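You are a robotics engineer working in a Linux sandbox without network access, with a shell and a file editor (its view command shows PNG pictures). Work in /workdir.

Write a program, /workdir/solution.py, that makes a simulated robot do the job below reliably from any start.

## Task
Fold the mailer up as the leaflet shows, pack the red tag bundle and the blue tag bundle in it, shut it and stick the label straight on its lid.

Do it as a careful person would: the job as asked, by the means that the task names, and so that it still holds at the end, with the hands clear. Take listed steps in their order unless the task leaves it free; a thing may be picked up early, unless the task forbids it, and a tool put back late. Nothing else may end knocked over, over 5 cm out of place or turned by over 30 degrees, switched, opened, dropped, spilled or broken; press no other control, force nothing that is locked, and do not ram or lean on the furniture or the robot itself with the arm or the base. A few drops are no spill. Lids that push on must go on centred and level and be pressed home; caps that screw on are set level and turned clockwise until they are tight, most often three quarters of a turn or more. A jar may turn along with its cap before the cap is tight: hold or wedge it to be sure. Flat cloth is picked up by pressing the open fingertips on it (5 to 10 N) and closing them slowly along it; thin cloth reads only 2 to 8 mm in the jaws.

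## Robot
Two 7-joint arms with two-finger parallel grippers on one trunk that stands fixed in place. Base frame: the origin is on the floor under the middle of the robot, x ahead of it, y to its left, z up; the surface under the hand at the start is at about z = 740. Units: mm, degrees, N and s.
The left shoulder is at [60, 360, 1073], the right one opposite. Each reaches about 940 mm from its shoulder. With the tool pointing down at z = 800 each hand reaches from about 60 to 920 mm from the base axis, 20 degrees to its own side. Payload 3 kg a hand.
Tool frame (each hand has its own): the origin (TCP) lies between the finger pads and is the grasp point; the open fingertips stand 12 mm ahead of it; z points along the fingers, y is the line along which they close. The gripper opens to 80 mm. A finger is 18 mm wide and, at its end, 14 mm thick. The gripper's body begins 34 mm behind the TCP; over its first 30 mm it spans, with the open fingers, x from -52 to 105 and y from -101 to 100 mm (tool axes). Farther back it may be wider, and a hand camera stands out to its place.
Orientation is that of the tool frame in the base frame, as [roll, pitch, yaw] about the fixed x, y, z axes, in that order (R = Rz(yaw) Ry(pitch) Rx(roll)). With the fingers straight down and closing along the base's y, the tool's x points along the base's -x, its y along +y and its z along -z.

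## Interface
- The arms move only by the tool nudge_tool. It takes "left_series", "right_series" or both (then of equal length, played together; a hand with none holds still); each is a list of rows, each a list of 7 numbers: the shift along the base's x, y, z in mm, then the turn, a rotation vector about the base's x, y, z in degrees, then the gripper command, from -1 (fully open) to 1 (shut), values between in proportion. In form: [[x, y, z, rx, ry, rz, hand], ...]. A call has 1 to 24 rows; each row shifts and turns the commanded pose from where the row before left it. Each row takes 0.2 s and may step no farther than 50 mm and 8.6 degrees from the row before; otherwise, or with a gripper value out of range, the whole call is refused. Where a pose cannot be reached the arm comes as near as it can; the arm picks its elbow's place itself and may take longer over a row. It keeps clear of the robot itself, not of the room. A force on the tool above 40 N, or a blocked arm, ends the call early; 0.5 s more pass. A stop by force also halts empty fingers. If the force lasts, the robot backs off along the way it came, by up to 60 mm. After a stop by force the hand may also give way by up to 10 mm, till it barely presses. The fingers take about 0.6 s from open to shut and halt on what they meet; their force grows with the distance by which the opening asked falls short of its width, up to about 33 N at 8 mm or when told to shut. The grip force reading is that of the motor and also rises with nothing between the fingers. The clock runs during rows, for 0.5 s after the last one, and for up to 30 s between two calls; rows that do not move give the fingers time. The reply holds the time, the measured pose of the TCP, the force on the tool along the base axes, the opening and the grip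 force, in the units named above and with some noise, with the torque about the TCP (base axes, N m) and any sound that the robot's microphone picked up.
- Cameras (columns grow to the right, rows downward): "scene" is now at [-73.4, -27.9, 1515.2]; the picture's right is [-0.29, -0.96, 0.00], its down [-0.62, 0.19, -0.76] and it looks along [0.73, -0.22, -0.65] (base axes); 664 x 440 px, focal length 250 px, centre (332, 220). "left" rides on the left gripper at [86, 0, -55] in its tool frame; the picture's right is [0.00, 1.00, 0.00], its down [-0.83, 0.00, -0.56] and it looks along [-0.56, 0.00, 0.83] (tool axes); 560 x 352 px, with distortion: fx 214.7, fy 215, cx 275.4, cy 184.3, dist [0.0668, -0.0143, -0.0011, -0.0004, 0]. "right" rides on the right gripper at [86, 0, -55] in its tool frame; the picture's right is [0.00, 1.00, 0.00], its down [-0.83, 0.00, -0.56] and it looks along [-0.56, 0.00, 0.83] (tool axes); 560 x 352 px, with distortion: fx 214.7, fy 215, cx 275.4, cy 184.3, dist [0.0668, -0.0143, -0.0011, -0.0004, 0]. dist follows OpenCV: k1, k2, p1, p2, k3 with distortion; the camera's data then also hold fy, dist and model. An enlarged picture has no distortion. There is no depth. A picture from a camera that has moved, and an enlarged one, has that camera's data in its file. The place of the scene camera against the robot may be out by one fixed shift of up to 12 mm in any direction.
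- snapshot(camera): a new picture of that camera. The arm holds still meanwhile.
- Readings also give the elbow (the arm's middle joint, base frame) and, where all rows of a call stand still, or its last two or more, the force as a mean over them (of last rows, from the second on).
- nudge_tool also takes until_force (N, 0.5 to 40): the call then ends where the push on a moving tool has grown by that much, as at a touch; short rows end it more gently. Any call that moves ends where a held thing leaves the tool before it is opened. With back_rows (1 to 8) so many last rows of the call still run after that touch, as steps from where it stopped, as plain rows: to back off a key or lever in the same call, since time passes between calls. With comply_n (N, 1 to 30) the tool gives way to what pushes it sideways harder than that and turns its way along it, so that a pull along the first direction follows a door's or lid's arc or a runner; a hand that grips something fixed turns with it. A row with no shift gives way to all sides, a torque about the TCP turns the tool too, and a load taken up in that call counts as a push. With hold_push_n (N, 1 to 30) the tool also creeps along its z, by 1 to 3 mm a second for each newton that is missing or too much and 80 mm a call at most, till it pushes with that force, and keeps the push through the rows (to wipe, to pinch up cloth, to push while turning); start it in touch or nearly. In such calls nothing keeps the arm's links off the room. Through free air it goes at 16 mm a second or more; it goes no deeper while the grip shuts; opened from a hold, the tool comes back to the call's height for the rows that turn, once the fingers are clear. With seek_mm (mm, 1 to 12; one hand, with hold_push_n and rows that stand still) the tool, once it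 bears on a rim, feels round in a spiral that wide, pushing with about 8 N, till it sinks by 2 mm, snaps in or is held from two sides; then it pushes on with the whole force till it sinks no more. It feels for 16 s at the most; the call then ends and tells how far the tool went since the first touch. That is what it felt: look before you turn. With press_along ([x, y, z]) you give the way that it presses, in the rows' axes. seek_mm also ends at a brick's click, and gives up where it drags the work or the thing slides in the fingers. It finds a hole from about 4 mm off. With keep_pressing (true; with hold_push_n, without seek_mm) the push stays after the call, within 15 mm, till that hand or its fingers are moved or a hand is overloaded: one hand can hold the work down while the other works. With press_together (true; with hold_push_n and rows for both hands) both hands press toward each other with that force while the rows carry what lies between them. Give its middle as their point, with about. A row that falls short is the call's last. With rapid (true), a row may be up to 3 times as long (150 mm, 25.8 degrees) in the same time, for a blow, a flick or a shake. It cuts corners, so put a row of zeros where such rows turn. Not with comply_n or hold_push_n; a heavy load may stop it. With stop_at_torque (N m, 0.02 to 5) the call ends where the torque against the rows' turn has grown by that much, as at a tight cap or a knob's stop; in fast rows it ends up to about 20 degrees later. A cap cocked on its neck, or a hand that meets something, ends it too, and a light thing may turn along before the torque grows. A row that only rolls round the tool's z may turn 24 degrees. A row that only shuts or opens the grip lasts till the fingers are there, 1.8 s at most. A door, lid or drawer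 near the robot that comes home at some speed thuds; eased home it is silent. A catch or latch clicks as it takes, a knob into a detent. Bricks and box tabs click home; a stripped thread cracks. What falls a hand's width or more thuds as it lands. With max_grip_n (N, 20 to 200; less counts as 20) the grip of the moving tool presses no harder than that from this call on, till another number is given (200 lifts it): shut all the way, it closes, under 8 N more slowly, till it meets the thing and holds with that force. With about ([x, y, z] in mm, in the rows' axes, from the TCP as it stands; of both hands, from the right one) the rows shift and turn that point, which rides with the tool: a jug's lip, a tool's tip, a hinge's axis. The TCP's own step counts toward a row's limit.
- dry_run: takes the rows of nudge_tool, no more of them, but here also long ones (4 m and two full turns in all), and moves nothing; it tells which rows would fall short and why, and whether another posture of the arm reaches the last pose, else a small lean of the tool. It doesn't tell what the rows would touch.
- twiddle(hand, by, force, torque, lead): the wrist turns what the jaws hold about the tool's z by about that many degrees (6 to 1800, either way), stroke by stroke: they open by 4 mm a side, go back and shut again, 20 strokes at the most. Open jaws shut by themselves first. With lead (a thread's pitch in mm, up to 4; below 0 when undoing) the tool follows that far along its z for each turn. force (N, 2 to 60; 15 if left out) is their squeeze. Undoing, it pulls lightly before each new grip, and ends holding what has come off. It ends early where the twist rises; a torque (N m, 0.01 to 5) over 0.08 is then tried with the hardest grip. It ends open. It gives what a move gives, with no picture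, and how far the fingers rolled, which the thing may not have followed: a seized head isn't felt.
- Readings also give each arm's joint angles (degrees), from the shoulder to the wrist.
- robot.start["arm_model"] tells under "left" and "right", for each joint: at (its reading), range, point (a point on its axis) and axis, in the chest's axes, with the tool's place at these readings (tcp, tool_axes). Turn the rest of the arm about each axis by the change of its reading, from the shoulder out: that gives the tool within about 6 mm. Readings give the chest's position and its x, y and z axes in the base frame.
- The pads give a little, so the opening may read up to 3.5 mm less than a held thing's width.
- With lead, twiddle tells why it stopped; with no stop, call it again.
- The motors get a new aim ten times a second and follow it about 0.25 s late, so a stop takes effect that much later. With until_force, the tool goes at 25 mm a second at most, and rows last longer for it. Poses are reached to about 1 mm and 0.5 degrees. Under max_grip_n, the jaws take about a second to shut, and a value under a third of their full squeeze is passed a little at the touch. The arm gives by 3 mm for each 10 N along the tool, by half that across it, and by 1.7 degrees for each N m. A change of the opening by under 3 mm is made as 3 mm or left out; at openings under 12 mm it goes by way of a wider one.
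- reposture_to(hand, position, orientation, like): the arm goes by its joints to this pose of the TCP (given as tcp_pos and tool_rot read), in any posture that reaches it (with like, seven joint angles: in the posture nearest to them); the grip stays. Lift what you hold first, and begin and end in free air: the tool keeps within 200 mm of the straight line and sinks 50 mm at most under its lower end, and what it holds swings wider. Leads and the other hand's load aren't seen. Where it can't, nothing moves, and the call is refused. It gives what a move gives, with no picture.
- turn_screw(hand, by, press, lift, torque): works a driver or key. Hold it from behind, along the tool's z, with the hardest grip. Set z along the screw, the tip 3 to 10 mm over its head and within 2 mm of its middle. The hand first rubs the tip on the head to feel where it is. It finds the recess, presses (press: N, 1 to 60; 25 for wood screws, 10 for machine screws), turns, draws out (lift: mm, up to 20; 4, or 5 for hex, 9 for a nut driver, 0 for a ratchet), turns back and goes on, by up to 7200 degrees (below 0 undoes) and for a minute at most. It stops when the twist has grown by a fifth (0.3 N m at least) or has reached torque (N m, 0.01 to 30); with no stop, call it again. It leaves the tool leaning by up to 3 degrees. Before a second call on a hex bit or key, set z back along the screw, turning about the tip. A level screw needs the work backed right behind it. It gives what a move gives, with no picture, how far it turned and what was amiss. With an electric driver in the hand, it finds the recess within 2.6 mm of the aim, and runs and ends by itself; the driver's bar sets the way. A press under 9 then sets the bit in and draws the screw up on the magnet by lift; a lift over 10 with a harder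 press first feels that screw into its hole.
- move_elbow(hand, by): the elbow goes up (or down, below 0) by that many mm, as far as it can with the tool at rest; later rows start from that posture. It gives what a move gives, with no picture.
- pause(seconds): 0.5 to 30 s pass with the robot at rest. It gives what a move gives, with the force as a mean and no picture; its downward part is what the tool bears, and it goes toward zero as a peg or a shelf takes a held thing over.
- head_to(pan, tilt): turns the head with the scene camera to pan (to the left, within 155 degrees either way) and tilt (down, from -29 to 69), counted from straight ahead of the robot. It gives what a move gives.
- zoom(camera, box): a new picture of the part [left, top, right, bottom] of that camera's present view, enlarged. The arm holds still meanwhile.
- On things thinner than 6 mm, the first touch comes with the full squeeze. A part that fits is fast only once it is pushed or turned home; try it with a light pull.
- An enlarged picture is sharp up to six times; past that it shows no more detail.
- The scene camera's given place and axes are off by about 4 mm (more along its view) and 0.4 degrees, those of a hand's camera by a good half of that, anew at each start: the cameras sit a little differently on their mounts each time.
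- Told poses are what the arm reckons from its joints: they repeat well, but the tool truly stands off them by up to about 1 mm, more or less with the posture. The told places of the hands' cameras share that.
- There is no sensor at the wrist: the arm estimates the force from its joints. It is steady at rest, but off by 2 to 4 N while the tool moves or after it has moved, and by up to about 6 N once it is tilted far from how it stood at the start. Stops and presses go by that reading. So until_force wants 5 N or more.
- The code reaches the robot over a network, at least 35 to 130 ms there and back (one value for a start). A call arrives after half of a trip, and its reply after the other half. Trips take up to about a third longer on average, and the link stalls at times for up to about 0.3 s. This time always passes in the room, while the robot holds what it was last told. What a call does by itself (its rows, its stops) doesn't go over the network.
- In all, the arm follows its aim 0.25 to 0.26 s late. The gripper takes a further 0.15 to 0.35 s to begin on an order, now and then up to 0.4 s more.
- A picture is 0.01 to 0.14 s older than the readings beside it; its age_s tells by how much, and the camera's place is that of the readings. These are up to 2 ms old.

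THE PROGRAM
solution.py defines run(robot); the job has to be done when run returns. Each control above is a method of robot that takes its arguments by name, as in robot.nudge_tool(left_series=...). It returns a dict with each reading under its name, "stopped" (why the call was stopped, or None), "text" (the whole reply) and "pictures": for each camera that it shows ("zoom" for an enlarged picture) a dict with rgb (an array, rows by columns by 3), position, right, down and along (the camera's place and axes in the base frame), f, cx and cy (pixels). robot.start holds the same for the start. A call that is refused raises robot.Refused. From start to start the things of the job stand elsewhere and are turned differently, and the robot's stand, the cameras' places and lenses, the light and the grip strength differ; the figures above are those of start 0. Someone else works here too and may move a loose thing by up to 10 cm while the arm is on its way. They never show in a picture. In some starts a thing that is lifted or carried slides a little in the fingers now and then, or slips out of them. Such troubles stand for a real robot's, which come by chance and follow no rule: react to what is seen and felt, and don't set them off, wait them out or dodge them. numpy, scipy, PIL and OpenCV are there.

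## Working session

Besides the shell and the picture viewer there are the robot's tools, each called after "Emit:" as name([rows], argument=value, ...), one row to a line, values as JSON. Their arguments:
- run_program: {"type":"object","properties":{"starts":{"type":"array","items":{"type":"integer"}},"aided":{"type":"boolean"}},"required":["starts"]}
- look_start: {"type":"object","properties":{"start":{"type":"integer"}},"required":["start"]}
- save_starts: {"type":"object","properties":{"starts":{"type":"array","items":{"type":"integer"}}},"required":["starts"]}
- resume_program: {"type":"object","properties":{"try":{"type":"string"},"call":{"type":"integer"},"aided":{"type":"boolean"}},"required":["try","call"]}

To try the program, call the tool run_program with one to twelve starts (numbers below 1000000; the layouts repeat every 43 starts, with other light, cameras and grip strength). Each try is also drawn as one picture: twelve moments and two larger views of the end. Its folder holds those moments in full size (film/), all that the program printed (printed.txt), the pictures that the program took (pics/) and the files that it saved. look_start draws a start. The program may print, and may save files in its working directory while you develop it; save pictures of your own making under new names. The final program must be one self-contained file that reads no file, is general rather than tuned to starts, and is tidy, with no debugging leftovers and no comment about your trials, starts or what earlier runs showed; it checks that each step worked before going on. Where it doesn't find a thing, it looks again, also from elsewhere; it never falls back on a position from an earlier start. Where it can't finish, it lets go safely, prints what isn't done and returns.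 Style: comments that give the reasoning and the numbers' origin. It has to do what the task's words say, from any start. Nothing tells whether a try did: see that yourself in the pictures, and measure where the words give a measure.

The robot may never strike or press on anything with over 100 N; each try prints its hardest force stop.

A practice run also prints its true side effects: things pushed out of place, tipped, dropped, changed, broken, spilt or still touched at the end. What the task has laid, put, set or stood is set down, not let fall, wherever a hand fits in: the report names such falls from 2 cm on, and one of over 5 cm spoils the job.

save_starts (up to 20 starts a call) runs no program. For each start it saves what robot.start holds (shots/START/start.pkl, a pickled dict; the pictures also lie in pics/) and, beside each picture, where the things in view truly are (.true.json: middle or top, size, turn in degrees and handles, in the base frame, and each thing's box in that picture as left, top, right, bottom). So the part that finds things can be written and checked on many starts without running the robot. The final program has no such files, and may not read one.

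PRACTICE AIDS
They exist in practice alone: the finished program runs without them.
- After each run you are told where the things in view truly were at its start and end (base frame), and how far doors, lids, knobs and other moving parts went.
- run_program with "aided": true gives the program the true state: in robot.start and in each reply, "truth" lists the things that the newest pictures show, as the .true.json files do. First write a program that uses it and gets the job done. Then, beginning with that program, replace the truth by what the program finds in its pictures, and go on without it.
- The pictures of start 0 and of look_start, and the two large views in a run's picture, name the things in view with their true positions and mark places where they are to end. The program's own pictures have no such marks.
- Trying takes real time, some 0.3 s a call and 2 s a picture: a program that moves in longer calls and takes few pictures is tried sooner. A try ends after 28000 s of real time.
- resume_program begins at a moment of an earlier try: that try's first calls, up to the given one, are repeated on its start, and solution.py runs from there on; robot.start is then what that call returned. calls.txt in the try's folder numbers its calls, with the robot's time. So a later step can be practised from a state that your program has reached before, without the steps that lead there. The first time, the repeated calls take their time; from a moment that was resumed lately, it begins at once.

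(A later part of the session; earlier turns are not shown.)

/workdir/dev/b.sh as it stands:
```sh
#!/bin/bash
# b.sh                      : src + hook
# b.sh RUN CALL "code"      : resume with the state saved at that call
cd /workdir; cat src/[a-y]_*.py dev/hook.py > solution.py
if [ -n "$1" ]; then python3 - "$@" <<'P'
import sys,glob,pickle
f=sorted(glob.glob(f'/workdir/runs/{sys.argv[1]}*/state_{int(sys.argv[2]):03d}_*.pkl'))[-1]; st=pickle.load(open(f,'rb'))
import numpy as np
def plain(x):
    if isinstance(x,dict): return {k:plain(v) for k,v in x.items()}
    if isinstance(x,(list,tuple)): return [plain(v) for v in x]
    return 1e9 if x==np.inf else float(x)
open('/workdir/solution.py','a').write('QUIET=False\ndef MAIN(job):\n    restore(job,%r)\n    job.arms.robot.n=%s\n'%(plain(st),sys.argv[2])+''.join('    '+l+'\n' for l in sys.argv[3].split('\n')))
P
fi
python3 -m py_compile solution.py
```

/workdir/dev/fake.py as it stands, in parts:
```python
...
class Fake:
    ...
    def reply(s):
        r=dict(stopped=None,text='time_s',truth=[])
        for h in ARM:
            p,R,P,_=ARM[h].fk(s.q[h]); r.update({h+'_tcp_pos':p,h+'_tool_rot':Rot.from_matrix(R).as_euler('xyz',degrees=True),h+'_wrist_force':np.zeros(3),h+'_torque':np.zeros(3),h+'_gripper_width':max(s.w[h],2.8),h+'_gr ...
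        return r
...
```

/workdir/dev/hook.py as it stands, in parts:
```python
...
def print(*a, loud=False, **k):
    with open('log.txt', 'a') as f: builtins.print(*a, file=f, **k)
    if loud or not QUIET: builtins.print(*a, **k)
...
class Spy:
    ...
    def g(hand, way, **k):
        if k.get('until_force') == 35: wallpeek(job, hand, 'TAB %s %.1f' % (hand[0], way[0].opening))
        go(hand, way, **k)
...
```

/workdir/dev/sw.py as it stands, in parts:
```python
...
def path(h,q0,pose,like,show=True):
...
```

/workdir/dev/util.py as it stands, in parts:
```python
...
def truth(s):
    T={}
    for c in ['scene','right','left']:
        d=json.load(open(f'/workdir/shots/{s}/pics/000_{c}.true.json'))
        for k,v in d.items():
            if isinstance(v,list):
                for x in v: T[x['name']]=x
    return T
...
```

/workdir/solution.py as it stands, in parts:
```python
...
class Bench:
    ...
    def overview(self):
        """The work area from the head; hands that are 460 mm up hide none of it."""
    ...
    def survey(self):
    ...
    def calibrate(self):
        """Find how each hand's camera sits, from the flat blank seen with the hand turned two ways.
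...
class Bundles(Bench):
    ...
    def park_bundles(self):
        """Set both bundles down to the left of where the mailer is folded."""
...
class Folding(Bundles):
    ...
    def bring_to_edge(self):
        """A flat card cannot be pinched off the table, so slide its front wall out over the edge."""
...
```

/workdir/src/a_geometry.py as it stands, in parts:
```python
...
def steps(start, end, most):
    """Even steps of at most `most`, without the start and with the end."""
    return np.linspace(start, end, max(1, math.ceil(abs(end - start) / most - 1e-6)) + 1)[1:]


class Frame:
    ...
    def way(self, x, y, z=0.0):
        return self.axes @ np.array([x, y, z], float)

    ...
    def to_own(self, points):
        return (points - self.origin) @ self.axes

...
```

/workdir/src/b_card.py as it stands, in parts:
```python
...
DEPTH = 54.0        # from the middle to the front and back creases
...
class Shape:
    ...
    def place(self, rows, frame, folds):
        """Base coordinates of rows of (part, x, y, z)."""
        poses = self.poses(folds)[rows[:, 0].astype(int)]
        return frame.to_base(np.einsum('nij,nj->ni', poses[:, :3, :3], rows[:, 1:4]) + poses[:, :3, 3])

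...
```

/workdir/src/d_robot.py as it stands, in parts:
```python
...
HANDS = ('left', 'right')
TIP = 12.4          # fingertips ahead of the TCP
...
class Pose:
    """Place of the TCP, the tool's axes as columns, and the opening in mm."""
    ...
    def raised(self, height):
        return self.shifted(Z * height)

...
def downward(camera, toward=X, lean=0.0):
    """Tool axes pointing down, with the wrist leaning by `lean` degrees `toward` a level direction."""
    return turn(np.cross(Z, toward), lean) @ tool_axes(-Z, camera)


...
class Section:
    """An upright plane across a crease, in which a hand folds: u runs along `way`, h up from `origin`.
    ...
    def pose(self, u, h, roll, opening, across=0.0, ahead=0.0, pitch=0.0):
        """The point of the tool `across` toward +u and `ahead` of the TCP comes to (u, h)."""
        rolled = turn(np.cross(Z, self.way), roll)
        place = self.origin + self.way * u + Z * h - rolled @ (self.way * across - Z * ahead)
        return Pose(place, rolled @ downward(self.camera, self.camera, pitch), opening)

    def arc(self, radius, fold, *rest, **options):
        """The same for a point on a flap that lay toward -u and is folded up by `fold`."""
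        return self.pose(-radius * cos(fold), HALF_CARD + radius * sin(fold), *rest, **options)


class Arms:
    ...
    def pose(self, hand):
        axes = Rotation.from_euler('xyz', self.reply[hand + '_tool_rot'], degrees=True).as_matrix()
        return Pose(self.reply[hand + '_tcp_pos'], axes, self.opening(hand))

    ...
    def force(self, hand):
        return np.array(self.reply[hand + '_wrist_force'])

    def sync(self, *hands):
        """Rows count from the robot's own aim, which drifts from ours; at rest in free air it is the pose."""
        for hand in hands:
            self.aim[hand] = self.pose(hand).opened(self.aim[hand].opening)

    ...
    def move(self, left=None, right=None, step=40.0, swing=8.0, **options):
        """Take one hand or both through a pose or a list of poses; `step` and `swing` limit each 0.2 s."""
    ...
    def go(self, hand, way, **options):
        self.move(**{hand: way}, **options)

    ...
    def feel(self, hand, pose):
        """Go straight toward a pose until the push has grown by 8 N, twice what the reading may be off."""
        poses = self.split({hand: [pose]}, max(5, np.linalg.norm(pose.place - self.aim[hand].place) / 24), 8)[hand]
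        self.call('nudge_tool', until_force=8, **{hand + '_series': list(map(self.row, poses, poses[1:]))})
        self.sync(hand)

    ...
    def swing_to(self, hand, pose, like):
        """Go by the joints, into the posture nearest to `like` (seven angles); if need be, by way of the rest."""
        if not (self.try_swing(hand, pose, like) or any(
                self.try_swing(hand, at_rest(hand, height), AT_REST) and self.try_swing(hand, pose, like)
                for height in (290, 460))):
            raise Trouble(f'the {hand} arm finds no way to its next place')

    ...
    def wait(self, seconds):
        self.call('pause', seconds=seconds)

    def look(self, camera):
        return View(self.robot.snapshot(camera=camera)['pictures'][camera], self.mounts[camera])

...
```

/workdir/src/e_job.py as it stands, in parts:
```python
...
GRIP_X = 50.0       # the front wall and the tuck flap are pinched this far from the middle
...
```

```bash
cd /workdir; dev/b.sh 175_start56 298 "$(sed 's/STAGE/3.5/' /tmp/code.txt)"
```

```text
(no output)
```

Emit:
resume_program(try="runs/175_start56", call=298, aided=true)

```text
start 56: the program ran to its end; ended at 719 s after 48 calls; force stops 0; side effects: none; picture: runs/186_start56/film.png
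truly, at the start (base frame, mm): mailer middle [601.0, -265.0, 741.0], turned -90.0 degrees; red tag bundle middle [561.0, 92.0, 748.0], turned 62.0 degrees; mailer inside top [605.0, -265.0, 743.0], turned -90.0 degrees; blue tag bundle middle [674.0, 244.0, 748.0], turned -38.0 degrees; label middle [753.0, -452.0, 815.0], turned -121.0 degrees; mailer left inner wall middle [602.0, -85.0, 741.0], turned to 0.0 degrees (shut 90.0, open 0.0); mailer right front ear middle [520.0, -373.0, 741.0], turned to -0.0 degrees (shut 90.0, open 0.0); head plate middle [690.0, 347.0, 758.0], turned 0.0 degrees; mailer left wall top middle [602.0, -116.0, 741.0], turned to 0.0 degrees (shut 90.0, open 0.0); mailer front wall middle [519.0, -265.0, 741.0], turned to 0.0 degrees (shut 90.0, open 0.0); mailer left outer wall middle [602.0, -148.0, 741.0], turned to -0.0 degrees (shut 90.0, open 0.0); plate rest middle [690.0, 386.0, 746.0], turned -90.0 degrees; mailer right outer wall middle [601.0, -382.0, 741.0], turned to -0.0 degrees (shut 90.0, open 0.0); mailer left front ear middle [521.0, -156.0, 741.0], turned to -0.0 degrees (shut 90.0, open 0.0); mailer left back ear middle [683.0, -157.0, 741.0], turned to 0.0 degrees (shut 90.0, open 0.0); mailer right wall top middle [601.0, -414.0, 741.0], turned to 0.0 degrees (shut 90.0, open 0.0)
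truly, at the end (base frame, mm): label middle [585.0, -73.0, 798.0], turned -110.0 degrees; mailer right wall top middle [566.0, -136.0, 799.0], turned to 89.8 degrees (shut 90.0, open 0.0); stripper plate middle [690.0, 425.0, 756.0], turned 0.0 degrees; mailer right outer wall middle [565.0, -139.0, 770.0], turned to 89.5 degrees (shut 90.0, open 0.0); mailer right lid wing middle [570.0, -129.0, 775.0], turned to 88.9 degrees (shut 90.0, open 0.0); mailer right inner wall middle [568.0, -132.0, 771.0], turned to 89.5 degrees (shut 90.0, open 0.0); plate rest middle [690.0, 386.0, 746.0], turned -90.0 degrees; head plate middle [690.0, 347.0, 758.0], turned 0.0 degrees; punch block middle [725.0, 520.0, 762.0], turned -90.0 degrees; mailer lid middle [595.0, -56.0, 796.0], turned to 91.5 degrees (shut 90.0, open 0.0); label feeder middle [788.0, -472.0, 777.0], turned -121.0 degrees; mailer front wall middle [543.0, -37.0, 770.0], turned to 89.3 degrees (shut 90.0, open 0.0); mailer tuck flap middle [546.0, -38.0, 769.0], turned to 88.0 degrees (shut 90.0, open 0.0); mailer back wall middle [645.0, -73.0, 770.0], turned to 91.0 degrees (shut 90.0, open 0.0)
truly, parts that move: mailer left inner wall turns from 90 (shut) to 0 (open) degrees: 0 at the start, 0 to 89.2 on the way, 89.2 at the end; mailer right front ear turns from 90 (shut) to 0 (open) degrees: -0 at the start, -0 to 89.5 on the way, 89.5 at the end; mailer left wall top turns from 90 (shut) to 0 (open) degrees: 0 at the start, 0 to 90.1 on the way, 90.1 at the end; mailer front wall turns from 90 (shut) to 0 (open) degrees: 0 at the start, 0 to 89.5 on the way, 89.3 at the end; mailer left outer wall turns from 90 (shut) to 0 (open) degrees: -0 at the start, -0 to 89.5 on the way, 89.5 at the end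; mailer right outer wall turns from 90 (shut) to 0 (open) degrees: -0 at the start, -0 to 89.5 on the way, 89.5 at the end; mailer left front ear turns from 90 (shut) to 0 (open) degrees: -0 at the start, -0 to -0 on the way, -0 at the end; mailer left back ear turns from 90 (shut) to 0 (open) degrees: 0 at the start, 0 to 0 on the way, 0 at the end
(np.float64(58.0), -44.70664613832062, np.float64(4.984243110889231))
  L t02 [ 19.9 -23.9  81.6] F [ 2.3 -0.7  7.2] w0.3 [19.4  8.6 70. ] 0.1 3 [797.0, 824.0]
  L t03 [ 19.7 -16.8  76.5] F [ 2.3  1.6 14.7] w39.9 [19.5  2.3 68. ] 0.1 0 [798.0, 817.0]
  L t04 [ 19.5 -31.5  77.3] F [ 0.7  2.  13.8] w71.1 [19.2  0.  58. ] 0.1 1 [796.0, 800.0]
  L t05 [ 20.5 -34.2 157.3] F [1.5 0.3 1.9] w71.1 [19.6 -0.9 58. ] 0.1 3 [796.0, 800.0]
331 stick_label
END lid 91.5 label 19.4,-3.8,-0.6 [796.0, 800.0]
```

```bash
cd /workdir; dev/b.sh 175_start56 322 "a=job.arms; a.sync('right')
above = job.over_flap('right', 170).shifted(job.box.way(-80, 0))
a.swing_to('right', above, AT_REST); a.wait(.5); job.measure('right')
L=Frame(*job.box(0.6,-0.3)[:2], job.box.yaw+27); G=job.label_place()
press=lambda f,z: Pose(f(0,0,LID_TOP+z+TIP), downward(f.way(1,0)), 40)
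a.settle('right',press(L,12)); a.go('right',[press(L,-2.5)]*2,step=3); lab(job,'a')
for t in (.25,.5,.75,1): a.go('right',press(L.toward(G,t),-2.5),step=2,swing=2); lab(job,'b'); print(a.robot.fresh['mailer lid']['centre'],a.robot.fresh.get('mailer',{}).get('yaw'))
a.go('right',[press(G,12),above]); lab(job,'c'); job.measure('right'); print(job.box); summary(job)"
```

```text
(no output)
```

Emit:
resume_program(try="runs/175_start56", call=322, aided=true)

```text
start 56: the program ran to its end; ended at 688 s after 18 calls; force stops 0; side effects: none; picture: runs/187_start56/film.png
truly, at the start (base frame, mm): mailer middle [601.0, -265.0, 741.0], turned -90.0 degrees; red tag bundle middle [561.0, 92.0, 748.0], turned 62.0 degrees; mailer inside top [605.0, -265.0, 743.0], turned -90.0 degrees; blue tag bundle middle [674.0, 244.0, 748.0], turned -38.0 degrees; label middle [753.0, -452.0, 815.0], turned -121.0 degrees; mailer left inner wall middle [602.0, -85.0, 741.0], turned to 0.0 degrees (shut 90.0, open 0.0); mailer right front ear middle [520.0, -373.0, 741.0], turned to -0.0 degrees (shut 90.0, open 0.0); head plate middle [690.0, 347.0, 758.0], turned 0.0 degrees; mailer left wall top middle [602.0, -116.0, 741.0], turned to 0.0 degrees (shut 90.0, open 0.0); mailer front wall middle [519.0, -265.0, 741.0], turned to 0.0 degrees (shut 90.0, open 0.0); mailer left outer wall middle [602.0, -148.0, 741.0], turned to -0.0 degrees (shut 90.0, open 0.0); plate rest middle [690.0, 386.0, 746.0], turned -90.0 degrees; mailer right outer wall middle [601.0, -382.0, 741.0], turned to -0.0 degrees (shut 90.0, open 0.0); mailer left front ear middle [521.0, -156.0, 741.0], turned to -0.0 degrees (shut 90.0, open 0.0); mailer left back ear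 middle [683.0, -157.0, 741.0], turned to 0.0 degrees (shut 90.0, open 0.0); mailer right wall top middle [601.0, -414.0, 741.0], turned to 0.0 degrees (shut 90.0, open 0.0)
truly, at the end (base frame, mm): label middle [586.0, -81.0, 798.0], turned -87.0 degrees; mailer right wall top middle [555.0, -160.0, 799.0], turned to 89.8 degrees (shut 90.0, open 0.0); mailer right lid wing middle [559.0, -153.0, 775.0], turned to 88.9 degrees (shut 90.0, open 0.0); mailer lid middle [590.0, -83.0, 796.0], turned to 91.5 degrees (shut 90.0, open 0.0); mailer right outer wall middle [554.0, -163.0, 770.0], turned to 89.5 degrees (shut 90.0, open 0.0); mailer back wall middle [638.0, -104.0, 770.0], turned to 91.0 degrees (shut 90.0, open 0.0); mailer tuck flap middle [543.0, -62.0, 769.0], turned to 88.0 degrees (shut 90.0, open 0.0); mailer front wall middle [540.0, -60.0, 770.0], turned to 89.4 degrees (shut 90.0, open 0.0); mailer left wall top middle [624.0, -4.0, 799.0], turned to 90.1 degrees (shut 90.0, open 0.0); mailer left lid wing middle [621.0, -12.0, 775.0], turned to 89.2 degrees (shut 90.0, open 0.0); mailer left inner wall middle [622.0, -8.0, 771.0], turned to 89.1 degrees (shut 90.0, open 0.0); mailer left outer wall middle [625.0, -1.0, 770.0], turned to 89.5 degrees (shut 90.0, open 0.0); hole punch middle [636.0, 520.0, 770.0], turned -90.0 degrees; hole punch middle [680.0, 520.0, 770.0], turned -90.0 degrees; stripper plate middle [690.0, 425.0, 756.0], turned 0.0 degrees; hole punch middle [725.0, 520.0, 770.0], turned -90.0 degrees
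truly, parts that move: mailer left inner wall turns from 90 (shut) to 0 (open) degrees: 0 at the start, 0 to 89.1 on the way, 89.1 at the end; mailer right front ear turns from 90 (shut) to 0 (open) degrees: -0 at the start, -0 to -0 on the way, -0 at the end; mailer left wall top turns from 90 (shut) to 0 (open) degrees: 0 at the start, 0 to 90.1 on the way, 90.1 at the end; mailer front wall turns from 90 (shut) to 0 (open) degrees: 0 at the start, 0 to 89.4 on the way, 89.4 at the end; mailer left outer wall turns from 90 (shut) to 0 (open) degrees: -0 at the start, -0 to 89.5 on the way, 89.5 at the end; mailer right outer wall turns from 90 (shut) to 0 (open) degrees: -0 at the start, -0 to 89.5 on the way, 89.5 at the end; mailer left front ear turns from 90 (shut) to 0 (open) degrees: -0 at the start, -0 to -0 on the way, -0 at the end; mailer left back ear turns from 90 (shut) to 0 (open) degrees: 0 at the start, 0 to 0 on the way, 0 at the end
  325 measure r err None n197 b0.00  | BW=91 FW=89 LIW=89 LLW=89 LOW=90 LWT=90 L=92 RLW=89 ROW=90 RWT=90 TF=88
  L a [ 0.9  0.5 72.2] F [ 2.4 -1.2  7.1] w39.3 [-1.3 -3.8 58. ] 27.0 3 [796.0, 800.0]
  L b [ 3.9  0.9 72.1] F [-2.7  1.   3.4] w39.9 [ 4.4 -1.9 58. ] 26.0 3 [796.0, 800.0]
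[596.0, -61.0, 796.0] -110.0
  L b [ 9.5  1.2 72.2] F [-3.3 -0.1  3.3] w39.9 [11.4 -0.6 58. ] 24.0 3 [796.0, 800.0]
[595.0, -68.0, 796.0] -111.0
  L b [14.2  0.2 72.1] F [-3.9  0.5  4.3] w39.9 [19.  -1.1 58. ] 23.0 3 [796.0, 800.0]
[592.0, -75.0, 796.0] -112.0
  L b [19.3  0.8 72.2] F [-2.4  0.   3.8] w39.6 [26.2 -0.7 58. ] 22.0 3 [796.0, 800.0]
[590.0, -82.0, 796.0] -114.0
  L c [ 99.8  -2.7 169.8] F [-1.3  1.7 -0.3] w55.8 [26.2 -0.7 58. ] 22.0 3 [796.0, 800.0]
  339 measure r err -1.9,0.6,-0.1 n249 b0.00  | BW=91 FW=89 LIW=89 LLW=89 LOW=90 LWT=90 L=92 RLW=89 ROW=90 RWT=90 TF=88
(588.7, -83.6) turned -113.9
END lid 91.5 label -0.2,-4.5,26.9 [796.0, 800.0]
```

Emit:
look_start(start=30)

```text
time_s: 0.0
left_tcp_pos: [626.9, 250.0, 1015.2]
left_tool_rot: [180.0, 0.1, 179.9]
left_wrist_force: [0.0, 0.0, 0.0]
left_torque: [0.0, 0.0, 0.0]
left_gripper_width: 79.9
left_gripper_force: 0.0
left_joint angles: [5.6, 8.3, 5.5, 116.6, -1.0, 55.1, 11.6]
left_elbow: [185.0, 340.0, 1374.1]
right_tcp_pos: [477.0, -284.0, 1028.9]
right_tool_rot: [180.0, 0.0, -179.9]
right_wrist_force: [0.0, 0.0, 0.0]
right_torque: [0.0, 0.0, 0.0]
right_gripper_width: 79.9
right_gripper_force: 0.1
right_joint angles: [5.1, -18.5, 5.1, 145.1, 2.0, 53.3, 8.7]
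right_elbow: [37.2, -355.0, 1399.1]
chest position: [-0.3, 0.1, 1072.9]
chest axes: [[1.0, 0.0, 0.0], [0.0, 1.0, 0.0], [0.0, 0.0, 1.0]]
head pan, tilt: [-0.6, 55.3]
pictures: runs/188_start30/pics/000_scene.png, runs/188_start30/pics/000_right.png, runs/188_start30/pics/000_left.png
```

```bash
cd /workdir; ls -d runs/*start30 runs/*start73; python3 - <<'E'
import sys; sys.path.insert(0,'dev')
from util import *
for n,x in truth(30).items():
    if not n.startswith('mailer ') : print(n,x.get('centre') or x.get('top'),x.get('size'),x.get('yaw'))
E
```

```text
runs/188_start30
mailer [413.0, -104.0, 741.0] [176.0, 108.0, 3.0] -43.0
red tag bundle [339.0, 216.0, 748.0] [92.0, 39.0, 17.0] -159.0
blue tag bundle [463.0, 331.0, 748.0] [92.0, 39.0, 17.0] -8.0
label [497.0, -407.0, 815.0] [60.0, 85.0, 0.0] -81.0
label feeder [537.0, -401.0, 777.0] [120.0, 118.0, 75.0] -81.0ls: cannot access 'runs/*start73': No such file or directory
```

View /workdir/runs/188_start30/pics/000_scene.png

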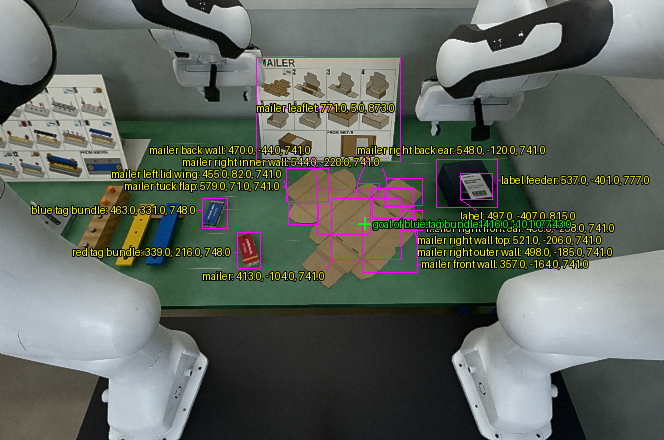

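View /workdir/runs/188_start30/pics/000_right.png

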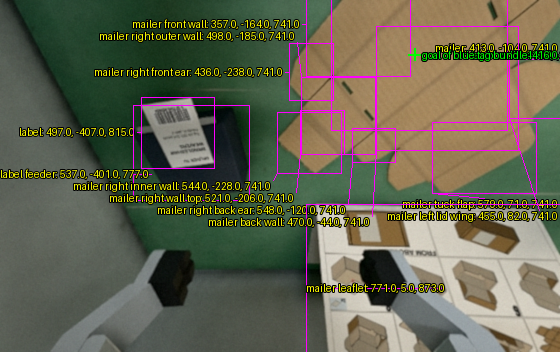

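```bash
cd /workdir; dev/b.sh; cat >> solution.py <<'E'
QUIET=False
def MAIN(job):
    job.survey(); job.park_bundles(); job.bring_to_edge(); print(job.calibrate(), job.box)
    job.whole_view=None; v=job.overview(); Image.fromarray(v.data['rgb']).save('p_a.png')
E
```

```text
(no output)
```

Emit:
run_program(starts=[30], aided=true)

```text
start 30: the program ran to its end; ended at 118 s after 81 calls; force stops 0; side effects: none; picture: runs/189_start30/film.png
truly, at the start (base frame, mm): mailer middle [413.0, -104.0, 741.0], turned -43.0 degrees; red tag bundle middle [339.0, 216.0, 748.0], turned -159.0 degrees; mailer inside top [416.0, -101.0, 743.0], turned -43.0 degrees; blue tag bundle middle [463.0, 331.0, 748.0], turned -8.0 degrees; label middle [497.0, -407.0, 815.0], turned -81.0 degrees; label feeder middle [537.0, -401.0, 777.0], turned -81.0 degrees; mailer right front ear middle [436.0, -238.0, 741.0], turned to -0.0 degrees (shut 90.0, open 0.0); mailer right inner wall middle [544.0, -228.0, 741.0], turned to 0.0 degrees (shut 90.0, open 0.0); mailer right wall top middle [521.0, -206.0, 741.0], turned to 0.0 degrees (shut 90.0, open 0.0); mailer right outer wall middle [498.0, -185.0, 741.0], turned to -0.0 degrees (shut 90.0, open 0.0); mailer tuck flap middle [579.0, 71.0, 741.0], turned to -0.0 degrees (shut 90.0, open 0.0); mailer front wall middle [357.0, -164.0, 741.0], turned to 0.0 degrees (shut 90.0, open 0.0); mailer right back ear middle [548.0, -120.0, 741.0], turned to 0.0 degrees (shut 90.0, open 0.0); mailer leaflet middle [771.0, 5.0, 873.0], turned -91.0 degrees; mailer left lid wing middle [455.0, 82.0, 741.0], turned to 0.0 degrees (shut 90.0, open 0.0); mailer back wall middle [470.0, -44.0, 741.0], turned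 to -0.0 degrees (shut 90.0, open 0.0)
truly, at the end (base frame, mm): mailer middle [368.0, 99.0, 742.0], turned -90.0 degrees; red tag bundle middle [551.0, 340.0, 748.0], turned -180.0 degrees; mailer inside top [372.0, 99.0, 743.0], turned -90.0 degrees; blue tag bundle middle [552.0, 420.0, 748.0], turned 0.0 degrees; label middle [497.0, -407.0, 815.0], turned -81.0 degrees; label feeder middle [537.0, -401.0, 777.0], turned -81.0 degrees; stop pin middle [470.0, 620.0, 788.0], turned -90.0 degrees; stop pin middle [515.0, 620.0, 788.0], turned -90.0 degrees; head plate middle [390.0, 447.0, 758.0], turned 0.0 degrees
truly, parts that move: mailer right front ear turns from 90 (shut) to 0 (open) degrees: -0 at the start, -0 to -0 on the way, 0 at the end; mailer right inner wall turns from 90 (shut) to 0 (open) degrees: 0 at the start, 0 to 0 on the way, 0 at the end; mailer right wall top turns from 90 (shut) to 0 (open) degrees: 0 at the start, 0 to 0.1 on the way, 0.1 at the end; mailer right outer wall turns from 90 (shut) to 0 (open) degrees: -0 at the start, -0 to -0 on the way, -0 at the end; mailer tuck flap turns from 90 (shut) to 0 (open) degrees: -0 at the start, -0 to -0 on the way, 0 at the end; mailer front wall turns from 90 (shut) to 0 (open) degrees: 0 at the start, 0 to 0 on the way, 0 at the end; mailer right back ear turns from 90 (shut) to 0 (open) degrees: 0 at the start, 0 to 0.2 on the way, 0.2 at the end; mailer left lid wing turns from 90 (shut) to 0 (open) degrees: 0 at the start, 0 to 0 on the way, 0 at the end
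9 survey edge 189 leaf 669 m:0.3,-2.0,0.5 l:4.6,-0.0,0.7 r:-0.6,0.2,-0.1 b:-1.3,-2.9,-0.5
  15 take_bundle b 1.5,-0.3,-0.1 w37.6
  31 take_bundle r -2.4,-0.6,-0.1 w37.6
35 park_bundles
  38 follow_blank (412.6, -103.0) turned -43.7 d2 1.0,-0.4,0.7
  45 follow_blank (395.0, -16.2) turned -46.7 d37 2.0,0.9,0.7
  48 follow_blank (396.7, -15.7) turned -46.3 d3 1.2,-0.7,0.3
  55 follow_blank (360.8, 44.1) turned -93.7 d14 0.1,0.2,0.7
  58 follow_blank (360.8, 45.0) turned -93.6 d1 1.0,0.3,0.6
  65 follow_blank (367.6, 101.5) turned -90.0 d3 2.5,0.4,-0.0
65 bring_to_edge
76 calibrate 1.3,0.4,-0.1 [ 0.7 -1.5 -3.6 -0.  -0.   0.3] [ 0.  -1.1 -0.5 -0.   0.  -0.1] [0. 0. 0. 0. 0. 0.]
True (367.6, 100.3) turned -89.9
```

```bash
cd /workdir; cat > /tmp/code.txt <<'E'
arms, box = job.arms, job.box
def st(tag, save=False):
    v=arms.look('right'); T=arms.robot.fresh; g=lambda n:(box.to_own(np.array(T[n]['centre'])), T[n].get('now')) if n in T else None
    print(tag, box.to_own(arms.pose('right').place), 'F', arms.force('right')@box.axes, 'L', arms.force('left')@box.axes, g('mailer front wall'), g('mailer'))
    if save: Image.fromarray(v.data['rgb']).save('p_%s.png'%tag)
section = Section(box(GRIP_X, DEPTH), box.way(0, 1), box.way(1, 0))
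edge = lambda fold, out=0, roll=-2.6: section.arc(165 + out, fold, roll, 80, -40, TIP - 1)
hold = lambda z, y=88: Pose(box(-48, y, z), downward(box.way(0, -1), box.way(0, 1), 35), 80)
arms.swing_to('left', hold(200, 140), (-22, 56, 50, 105, -25, 72, 30))
arms.swing_to('right', edge(0, 8).raised(170), (15, 40, 40, 133, -105, 40, 52))
arms.move(left=[hold(45)] * 2, right=[edge(0, 8).raised(45)] * 2)
arms.move(left=[hold(26)] * 2, right=[edge(0, 8).raised(8)] * 2, step=20)
arms.sync(*HANDS); st('a')
arms.move(left=[hold(13)] * 2, step=6)
arms.feel('right', edge(0, 8).raised(-6)); st('b', True)
low = arms.aim['right'].place[2] - edge(0).place[2]; print('low', low, np.round(arms.reply['right_joint angles']))
arms.go('right', [edge(0, 8).raised(low + .3)] * 2); st('c')
for out in (2, 0, -1.5, -3):
    arms.go('right', [edge(0, out).raised(low + .3)] * 2, step=2); st('d%d' % out, True)
for fold in (1, 2, 4, 6, 9, 12):
    arms.go('right', [edge(fold, -3).raised(low + .3)], step=2); st('e%02d' % fold, True)
E
dev/b.sh 189_start30 76 "$(cat /tmp/code.txt)"
```

```text
(no output)
```

Emit:
resume_program(try="runs/189_start30", call=76, aided=true)

```text
start 30: the program ran to its end; ended at 143 s after 30 calls; force stops 0; side effects: order box back is still touched; order box left back ear is still touched; picture: runs/190_start30/film.png
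truly, at the start (base frame, mm): mailer middle [413.0, -104.0, 741.0], turned -43.0 degrees; red tag bundle middle [339.0, 216.0, 748.0], turned -159.0 degrees; mailer inside top [416.0, -101.0, 743.0], turned -43.0 degrees; blue tag bundle middle [463.0, 331.0, 748.0], turned -8.0 degrees; label middle [497.0, -407.0, 815.0], turned -81.0 degrees; label feeder middle [537.0, -401.0, 777.0], turned -81.0 degrees; mailer right front ear middle [436.0, -238.0, 741.0], turned to -0.0 degrees (shut 90.0, open 0.0); mailer right inner wall middle [544.0, -228.0, 741.0], turned to 0.0 degrees (shut 90.0, open 0.0); mailer right wall top middle [521.0, -206.0, 741.0], turned to 0.0 degrees (shut 90.0, open 0.0); mailer right outer wall middle [498.0, -185.0, 741.0], turned to -0.0 degrees (shut 90.0, open 0.0); mailer tuck flap middle [579.0, 71.0, 741.0], turned to -0.0 degrees (shut 90.0, open 0.0); mailer front wall middle [357.0, -164.0, 741.0], turned to 0.0 degrees (shut 90.0, open 0.0); mailer right back ear middle [548.0, -120.0, 741.0], turned to 0.0 degrees (shut 90.0, open 0.0); mailer leaflet middle [771.0, 5.0, 873.0], turned -91.0 degrees; mailer left lid wing middle [455.0, 82.0, 741.0], turned to 0.0 degrees (shut 90.0, open 0.0); mailer back wall middle [470.0, -44.0, 741.0], turned to -0.0 degrees (shut 90.0, open 0.0)
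truly, at the end (base frame, mm): mailer middle [371.0, 99.0, 742.0], turned -90.0 degrees; red tag bundle middle [551.0, 340.0, 748.0], turned -180.0 degrees; blue tag bundle middle [552.0, 420.0, 748.0], turned 0.0 degrees; label middle [497.0, -407.0, 815.0], turned -81.0 degrees; mailer back wall middle [454.0, 99.0, 741.0], turned to -0.0 degrees (shut 90.0, open 0.0); mailer left back ear middle [452.0, 208.0, 741.0], turned to 0.0 degrees (shut 90.0, open 0.0); mailer front wall middle [289.0, 99.0, 742.0], turned to -0.0 degrees (shut 90.0, open 0.0); mailer right front ear middle [290.0, -10.0, 742.0], turned to 0.0 degrees (shut 90.0, open 0.0); mailer lid middle [535.0, 100.0, 742.0], turned to 0.0 degrees (shut 90.0, open 0.0); mailer left lid wing middle [535.0, 197.0, 742.0], turned to 0.0 degrees (shut 90.0, open 0.0); mailer right outer wall middle [372.0, -18.0, 742.0], turned to -0.0 degrees (shut 90.0, open 0.0); mailer left outer wall middle [371.0, 216.0, 742.0], turned to 0.0 degrees (shut 90.0, open 0.0); mailer right wall top middle [372.0, -50.0, 742.0], turned to 0.1 degrees (shut 90.0, open 0.0); mailer left wall top middle [370.0, 248.0, 742.0], turned to 0.1 degrees (shut 90.0, open 0.0); mailer right inner wall middle [372.0, -81.0, 742.0], turned to 0.0 degrees (shut 90.0, open 0.0); mailer left inner wall middle [370.0, 279.0, 742.0], turned to 0.0 degrees (shut 90.0, open 0.0)
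truly, parts that move: mailer right front ear turns from 90 (shut) to 0 (open) degrees: -0 at the start, -0 to -0 on the way, 0 at the end; mailer right inner wall turns from 90 (shut) to 0 (open) degrees: 0 at the start, 0 to 0 on the way, 0 at the end; mailer right wall top turns from 90 (shut) to 0 (open) degrees: 0 at the start, 0 to 0.1 on the way, 0.1 at the end; mailer right outer wall turns from 90 (shut) to 0 (open) degrees: -0 at the start, -0 to -0 on the way, -0 at the end; mailer tuck flap turns from 90 (shut) to 0 (open) degrees: -0 at the start, -0 to -0 on the way, 0 at the end; mailer front wall turns from 90 (shut) to 0 (open) degrees: 0 at the start, 0 to 0 on the way, -0 at the end; mailer right back ear turns from 90 (shut) to 0 (open) degrees: 0 at the start, 0 to 0.2 on the way, 0.2 at the end; mailer left lid wing turns from 90 (shut) to 0 (open) degrees: 0 at the start, 0 to 0 on the way, 0 at the end
a [ 50.1 -79.5  22.8] F [-0.1  1.4  0.5] L [-0.5  0.3 -1.4] (array([  1.2, -81.6,   2. ]), 0.0) (array([1.3, 0.4, 2. ]), None)
   !83 row 3 (right hand): F changed by as much as was asked; the commanded pose now lies on the row's line, as far along as the tool got
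b [ 50.5 -80.1  14.8] F [ 0.1  1.6 -0.2] L [-2.5 -0.7  1.6] (array([  1.2, -81.6,   2. ]), 0.0) (array([1.3, 1.4, 2. ]), None)
low 0.3472159792156617 [-20.  82.  72. 134. -99.  73.  24.]
c [ 49.5 -78.8  15.1] F [-0.4  1.2 -0.4] L [-2.3 -0.8  1.3] (array([  1.2, -81.6,   2. ]), 0.0) (array([1.3, 1.4, 2. ]), None)
d2 [ 49.9 -73.1  15.3] F [ 0.2  0.2 -0.3] L [-2.  -0.8  1. ] (array([  1.2, -81.6,   2. ]), 0.0) (array([1.3, 1.4, 2. ]), None)
d0 [ 49.7 -71.4  15.2] F [ 0.5 -0.1 -0.6] L [-2.1 -0.7  0.9] (array([  1.2, -81.6,   2. ]), 0.0) (array([1.3, 1.4, 1. ]), None)
d-1 [ 50.  -69.5  15.1] F [-0.2 -1.1 -0.4] L [-2.5  0.   0.9] (array([  1.2, -79.6,   2. ]), -0.0) (array([1.3, 2.4, 2. ]), None)
d-3 [ 50.1 -68.2  15.2] F [-0.2 -2.4 -0.1] L [-2.6  0.   0.9] (array([  1.2, -78.6,   2. ]), -0.0) (array([1.3, 3.4, 2. ]), None)
e01 [ 50.2 -68.4  17.7] F [-0.9 -0.5 -1.4] L [-2.4 -0.4  1. ] (array([  1.2, -78.6,   3. ]), -0.0) (array([1.3, 3.4, 2. ]), None)
e02 [ 50.1 -68.4  20.4] F [-1.4  0.2 -1.8] L [-2.3 -0.6  0.9] (array([  1.2, -78.6,   2. ]), -0.0) (array([1.3, 3.4, 2. ]), None)
e04 [ 49.9 -67.7  26.7] F [-1.3  0.3 -2.4] L [-2.4 -0.7  1.2] (array([  1.2, -78.6,   2. ]), -0.0) (array([1.3, 3.4, 2. ]), None)
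e06 [ 49.9 -66.9  31.9] F [ 0.3 -0.6 -1.7] L [-2.4 -0.6  1.1] (array([  1.2, -78.6,   2. ]), -0.0) (array([1.3, 3.4, 2. ]), None)
e09 [ 49.9 -66.2  40.7] F [ 1.2 -0.1 -0.9] L [-2.4 -0.7  1.1] (array([  1.2, -78.6,   2. ]), -0.0) (array([1.3, 3.4, 2. ]), None)
e12 [ 49.8 -65.1  48.8] F [ 1.8  1.8 -0.2] L [-2.3 -0.6  1.1] (array([  1.2, -78.6,   2. ]), -0.0) (array([1.3, 3.4, 2. ]), None)
```

```bash
cd /workdir; cat > /tmp/code.txt <<'E'
arms, box = job.arms, job.box
def st(tag, save=False):
    v=arms.look('right'); T=arms.robot.fresh; arms.look('left'); T={**arms.robot.fresh,**T}; g=lambda n:(*box.to_own(np.array(T[n]['centre'])).round().tolist(), T[n].get('now')) if n in T else None
    print(tag, box.to_own(arms.pose('right').place), 'F', arms.force('right')@box.axes, 'L', arms.force('left')@box.axes, g('mailer front wall'), g('mailer'), g('mailer back wall'))
    if save: Image.fromarray(v.data['rgb']).save('p_%s.png'%tag)
def edge(fold, out=0):
    slid = np.interp(fold, (0, 6, 20), (3, 8, 12)) - out
    section = Section(box(GRIP_X, DEPTH + slid), box.way(0, 1), box.way(1, 0))
    opening = 80
    return section.arc(165, fold, np.interp(fold, (0, 6), (-2.6, -27)), opening, -opening / 2, TIP - np.interp(fold, (20, 45), (1, 15)))
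hold = lambda z, y=88: Pose(box(-48, y, z), downward(box.way(0, -1), box.way(0, 1), 35), 80)
arms.swing_to('left', hold(200, 140), (-22, 56, 50, 105, -25, 72, 30))
arms.swing_to('right', edge(0, 11).raised(170), (15, 40, 40, 133, -105, 40, 52))
arms.move(left=[hold(45)] * 2, right=[edge(0, 11).raised(45)] * 2)
arms.move(left=[hold(26)] * 2, right=[edge(0, 11).raised(8)] * 2, step=20)
arms.sync(*HANDS)
arms.move(left=[hold(12)] * 2, right=[edge(0, 11).raised(-.5)] * 2, step=4); st('a')
arms.go('right', [edge(0)] + [edge(f) for f in steps(0, 6, .5)], step=3); st('b', True)
arms.go('right', [edge(f) for f in steps(6, 20, 1.5)]); st('c', True)
arms.go('right', [edge(f) for f in steps(20, 45, 2)]); st('d', True)
arms.go('right', [edge(f) for f in steps(45, 58, 3)]); st('e', True)
E
dev/b.sh 189_start30 76 "$(cat /tmp/code.txt)"
```

```text
(no output)
```

Emit:
resume_program(try="runs/189_start30", call=76, aided=true)

```text
start 30: the program ran to its end; ended at 138 s after 19 calls; force stops 0; side effects: order box back is still touched; order box left back ear is still touched; picture: runs/191_start30/film.png
truly, at the start (base frame, mm): mailer middle [413.0, -104.0, 741.0], turned -43.0 degrees; red tag bundle middle [339.0, 216.0, 748.0], turned -159.0 degrees; mailer inside top [416.0, -101.0, 743.0], turned -43.0 degrees; blue tag bundle middle [463.0, 331.0, 748.0], turned -8.0 degrees; label middle [497.0, -407.0, 815.0], turned -81.0 degrees; label feeder middle [537.0, -401.0, 777.0], turned -81.0 degrees; mailer right front ear middle [436.0, -238.0, 741.0], turned to -0.0 degrees (shut 90.0, open 0.0); mailer right inner wall middle [544.0, -228.0, 741.0], turned to 0.0 degrees (shut 90.0, open 0.0); mailer right wall top middle [521.0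, -206.0, 741.0], turned to 0.0 degrees (shut 90.0, open 0.0); mailer right outer wall middle [498.0, -185.0, 741.0], turned to -0.0 degrees (shut 90.0, open 0.0); mailer tuck flap middle [579.0, 71.0, 741.0], turned to -0.0 degrees (shut 90.0, open 0.0); mailer front wall middle [357.0, -164.0, 741.0], turned to 0.0 degrees (shut 90.0, open 0.0); mailer right back ear middle [548.0, -120.0, 741.0], turned to 0.0 degrees (shut 90.0, open 0.0); mailer leaflet middle [771.0, 5.0, 873.0], turned -91.0 degrees; mailer left lid wing middle [455.0, 82.0, 741.0], turned to 0.0 degrees (shut 90.0, open 0.0); mailer back wall middle [470.0, -44.0, 741.0], turned to -0.0 degrees (shut 90.0, open 0.0)
truly, at the end (base frame, mm): mailer middle [372.0, 98.0, 742.0], turned -89.0 degrees; red tag bundle middle [551.0, 340.0, 748.0], turned -180.0 degrees; mailer inside top [376.0, 98.0, 743.0], turned -89.0 degrees; blue tag bundle middle [552.0, 420.0, 748.0], turned 0.0 degrees; label middle [497.0, -407.0, 815.0], turned -81.0 degrees; mailer back wall middle [455.0, 99.0, 741.0], turned to 0.1 degrees (shut 90.0, open 0.0); mailer left back ear middle [452.0, 207.0, 741.0], turned to 0.0 degrees (shut 90.0, open 0.0); mailer lid middle [536.0, 100.0, 742.0], turned to 0.1 degrees (shut 90.0, open 0.0); mailer left lid wing middle [535.0, 198.0, 742.0], turned to 0.0 degrees (shut 90.0, open 0.0); mailer left outer wall middle [371.0, 215.0, 742.0], turned to 0.4 degrees (shut 90.0, open 0.0); mailer left wall top middle [371.0, 247.0, 742.0], turned to 0.1 degrees (shut 90.0, open 0.0); mailer right back ear middle [454.0, -10.0, 742.0], turned to 0.2 degrees (shut 90.0, open 0.0); mailer left inner wall middle [370.0, 278.0, 742.0], turned to -0.0 degrees (shut 90.0, open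 0.0); mailer tuck flap middle [613.0, 100.0, 742.0], turned to 0.0 degrees (shut 90.0, open 0.0); mailer right lid wing middle [537.0, 2.0, 742.0], turned to 0.0 degrees (shut 90.0, open 0.0); mailer right outer wall middle [373.0, -19.0, 742.0], turned to 0.4 degrees (shut 90.0, open 0.0)
truly, parts that move: mailer right front ear turns from 90 (shut) to 0 (open) degrees: -0 at the start, -0 to -0 on the way, -0 at the end; mailer right inner wall turns from 90 (shut) to 0 (open) degrees: 0 at the start, 0 to 0 on the way, 0 at the end; mailer right wall top turns from 90 (shut) to 0 (open) degrees: 0 at the start, 0 to 0.1 on the way, 0.1 at the end; mailer right outer wall turns from 90 (shut) to 0 (open) degrees: -0 at the start, -0 to 0.8 on the way, 0.4 at the end; mailer tuck flap turns from 90 (shut) to 0 (open) degrees: -0 at the start, -0 to -0 on the way, 0 at the end; mailer front wall turns from 90 (shut) to 0 (open) degrees: 0 at the start, 0 to 1.7 on the way, 0.4 at the end; mailer right back ear turns from 90 (shut) to 0 (open) degrees: 0 at the start, 0 to 0.2 on the way, 0.2 at the end; mailer left lid wing turns from 90 (shut) to 0 (open) degrees: 0 at the start, 0 to 0 on the way, 0 at the end
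a [ 50.2 -79.6  14.9] F [1.4 0.1 2.7] L [-5.2 -7.2 21.3] (1.0, -82.0, 2.0, 0.0) (1.0, 0.0, 2.0, None) (1.0, 83.0, 1.0, -0.0)
b [ 50.7 -75.1  46.5] F [ 3.8 -7.5 -0.5] L [-3.9 -1.3 19.6] (2.0, -78.0, 15.0, 1.7) (2.0, 4.0, 6.0, None) (1.0, 86.0, 1.0, 5.2)
c [ 50.4 -58.2  86.5] F [ 1.9 -0.4 -0.5] L [-3.8 -0.9 20.1] (3.0, -78.0, 2.0, 0.4) (2.0, 4.0, 2.0, None) (1.0, 87.0, 1.0, 0.1)
d [ 49.8 -13.3 133.8] F [ 0.6  2.8 -0.8] L [-3.7 -0.9 19.3] (3.0, -78.0, 2.0, 0.4) (2.0, 4.0, 2.0, None) (1.0, 87.0, 1.0, 0.1)
e [ 50.2  15.6 157.2] F [ 0.5  0.9 -0.6] L [-4.1 -1.  19.3] None (2.0, 4.0, 2.0, None) (1.0, 87.0, 1.0, 0.1)
```

```bash
cd /workdir; python3 - <<'E'
s=open('/tmp/code.txt').read()
i=s.index("arms.go('right', [edge(f) for f in steps(6, 20")
s=s[:i]+"for f in steps(6,20,1.5): arms.go('right', edge(f)); st('c%02d'%f, True)\n"
open('/tmp/code2.txt','w').write(s)
E
dev/b.sh 189_start30 76 "$(cat /tmp/code2.txt)"
```

```text
(no output)
```

Emit:
resume_program(try="runs/189_start30", call=76, aided=true)

```text
start 30: the program ran to its end; ended at 143 s after 40 calls; force stops 0; side effects: order box back is still touched; order box left back ear is still touched; picture: runs/192_start30/film.png
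truly, at the start (base frame, mm): mailer middle [413.0, -104.0, 741.0], turned -43.0 degrees; red tag bundle middle [339.0, 216.0, 748.0], turned -159.0 degrees; mailer inside top [416.0, -101.0, 743.0], turned -43.0 degrees; blue tag bundle middle [463.0, 331.0, 748.0], turned -8.0 degrees; label middle [497.0, -407.0, 815.0], turned -81.0 degrees; label feeder middle [537.0, -401.0, 777.0], turned -81.0 degrees; mailer right front ear middle [436.0, -238.0, 741.0], turned to -0.0 degrees (shut 90.0, open 0.0); mailer right inner wall middle [544.0, -228.0, 741.0], turned to 0.0 degrees (shut 90.0, open 0.0); mailer right wall top middle [521.0, -206.0, 741.0], turned to 0.0 degrees (shut 90.0, open 0.0); mailer right outer wall middle [498.0, -185.0, 741.0], turned to -0.0 degrees (shut 90.0, open 0.0); mailer tuck flap middle [579.0, 71.0, 741.0], turned to -0.0 degrees (shut 90.0, open 0.0); mailer front wall middle [357.0, -164.0, 741.0], turned to 0.0 degrees (shut 90.0, open 0.0); mailer right back ear middle [548.0, -120.0, 741.0], turned to 0.0 degrees (shut 90.0, open 0.0); mailer leaflet middle [771.0, 5.0, 873.0], turned -91.0 degrees; mailer left lid wing middle [455.0, 82.0, 741.0], turned to 0.0 degrees (shut 90.0, open 0.0); mailer back wall middle [470.0, -44.0, 741.0], turned to -0.0 degrees (shut 90.0, open 0.0)
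truly, at the end (base frame, mm): mailer middle [372.0, 98.0, 742.0], turned -89.0 degrees; red tag bundle middle [551.0, 340.0, 748.0], turned -180.0 degrees; mailer inside top [376.0, 98.0, 743.0], turned -89.0 degrees; blue tag bundle middle [552.0, 420.0, 748.0], turned 0.0 degrees; label middle [497.0, -407.0, 815.0], turned -81.0 degrees; mailer back wall middle [455.0, 99.0, 741.0], turned to 0.0 degrees (shut 90.0, open 0.0); mailer left back ear middle [452.0, 207.0, 741.0], turned to 0.0 degrees (shut 90.0, open 0.0); mailer lid middle [536.0, 100.0, 742.0], turned to 0.1 degrees (shut 90.0, open 0.0); mailer left lid wing middle [535.0, 198.0, 742.0], turned to 0.1 degrees (shut 90.0, open 0.0); mailer front wall middle [290.0, 97.0, 742.0], turned to 0.3 degrees (shut 90.0, open 0.0); mailer right front ear middle [292.0, -11.0, 742.0], turned to -0.0 degrees (shut 90.0, open 0.0); mailer left outer wall middle [371.0, 215.0, 742.0], turned to 0.4 degrees (shut 90.0, open 0.0); mailer right outer wall middle [373.0, -19.0, 742.0], turned to 0.4 degrees (shut 90.0, open 0.0); mailer left wall top middle [371.0, 247.0, 742.0], turned to 0.1 degrees (shut 90.0, open 0.0); mailer right wall top middle [374.0, -51.0, 742.0], turned to 0.1 degrees (shut 90.0, open 0.0); mailer right back ear middle [454.0, -10.0, 742.0], turned to 0.2 degrees (shut 90.0, open 0.0)
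truly, parts that move: mailer right front ear turns from 90 (shut) to 0 (open) degrees: -0 at the start, -0 to -0 on the way, -0 at the end; mailer right inner wall turns from 90 (shut) to 0 (open) degrees: 0 at the start, 0 to 0 on the way, 0 at the end; mailer right wall top turns from 90 (shut) to 0 (open) degrees: 0 at the start, 0 to 0.1 on the way, 0.1 at the end; mailer right outer wall turns from 90 (shut) to 0 (open) degrees: -0 at the start, -0 to 0.8 on the way, 0.4 at the end; mailer tuck flap turns from 90 (shut) to 0 (open) degrees: -0 at the start, -0 to -0 on the way, 0 at the end; mailer front wall turns from 90 (shut) to 0 (open) degrees: 0 at the start, 0 to 4.8 on the way, 0.3 at the end; mailer right back ear turns from 90 (shut) to 0 (open) degrees: 0 at the start, 0 to 0.2 on the way, 0.2 at the end; mailer left lid wing turns from 90 (shut) to 0 (open) degrees: 0 at the start, 0 to 0.1 on the way, 0.1 at the end
a [ 50.2 -79.1  15. ] F [2.2 1.7 3. ] L [-5.4 -7.3 21.5] (1.0, -82.0, 2.0, 0.0) (1.0, 0.0, 2.0, None) (1.0, 83.0, 1.0, -0.0)
b [ 50.4 -75.5  46.3] F [ 3.9 -7.8 -0.4] L [-4.5 -1.9 19.6] (2.0, -78.0, 15.0, 1.8) (1.0, 4.0, 6.0, None) (1.0, 86.0, 1.0, 5.1)
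c07 [ 50.6 -74.6  50.7] F [ 3.7 -8.7 -1.2] L [-4.5 -1.3 19. ] (2.0, -77.0, 18.0, 2.4) (2.0, 4.0, 8.0, None) (1.0, 86.0, 2.0, 6.4)
c08 [ 50.2 -73.8  55.4] F [ 3.4 -9.7 -0.8] L [-4.1 -1.2 19.2] (2.0, -77.0, 21.0, 3.2) (2.0, 4.0, 9.0, None) (1.0, 87.0, 2.0, 7.7)
c10 [ 50.5 -73.2  58.8] F [  2.6 -10.3   0.3] L [-4.3 -0.9 18.9] (3.0, -76.0, 24.0, 3.8) (2.0, 5.0, 10.0, None) (1.0, 87.0, 2.0, 8.6)
c11 [ 50.8 -71.5  63.4] F [  3.  -10.5   0.2] L [-4.3 -0.7 18.8] (3.0, -75.0, 28.0, 4.8) (2.0, 5.0, 11.0, None) (1.0, 87.0, 2.0, 9.9)
c13 [ 49.5 -65.8  66.5] F [-0.6  0.5 -0.9] L [-4.1 -1.1 19.3] (3.0, -78.0, 2.0, 0.3) (2.0, 4.0, 2.0, None) (1.0, 87.0, 1.0, 0.0)
c14 [ 49.9 -64.9  70.4] F [-0.2  1.2 -1.3] L [-4.3 -1.1 19.5] (3.0, -78.0, 2.0, 0.3) (2.0, 4.0, 2.0, None) (1.0, 87.0, 1.0, 0.0)
c15 [ 50.2 -63.4  74.3] F [-0.7  0.7 -0.8] L [-4.5 -1.3 19.5] (3.0, -78.0, 2.0, 0.3) (2.0, 4.0, 2.0, None) (1.0, 87.0, 1.0, 0.0)
c17 [ 50.  -61.3  78.6] F [-0.2  0.7 -1.1] L [-4.3 -1.1 19.1] (3.0, -78.0, 2.0, 0.3) (2.0, 4.0, 2.0, None) (1.0, 87.0, 1.0, 0.0)
c18 [ 50.4 -60.4  82.2] F [-0.6  1.5 -0.5] L [-4.  -0.9 19. ] (3.0, -78.0, 2.0, 0.3) (2.0, 4.0, 2.0, None) (1.0, 87.0, 1.0, 0.0)
c20 [ 50.1 -58.5  85.8] F [ 0.3  1.5 -0.1] L [-4.2 -1.  19.1] (3.0, -78.0, 2.0, 0.3) (2.0, 4.0, 2.0, None) (1.0, 87.0, 1.0, 0.0)
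```

```bash
cd /workdir; python3 - <<'E'
s=open('/tmp/code.txt').read()
i=s.index("def edge("); j=s.index("hold = lambda")
s=s[:i]+'''def edge(fold, out=0):
    section = Section(box(GRIP_X, DEPTH + 6 - out), box.way(0, 1), box.way(1, 0))
    return section.arc(165, fold, fold - 2.6 - .3 * fold, 80, -40, TIP - 1)
'''+s[j:]
s=s.replace('edge(0, 11)','edge(0, 14)')
i=s.index("arms.go('right', [edge(0)]")
s=s[:i]+"""arms.go('right', [edge(0).raised(-.5)] * 2, step=3); st('b')
for f in steps(0,32,4): arms.go('right', [edge(g, .7) for g in steps(f-4,f,1)]); st('c%02d'%f, True)
arms.wait(2)
arms.go('right', edge(32, 15)); st('d', True); arms.wait(2); st('e')
"""
open('/tmp/code2.txt','w').write(s)
E
dev/b.sh 189_start30 76 "$(cat /tmp/code2.txt)"
```

```text
(no output)
```

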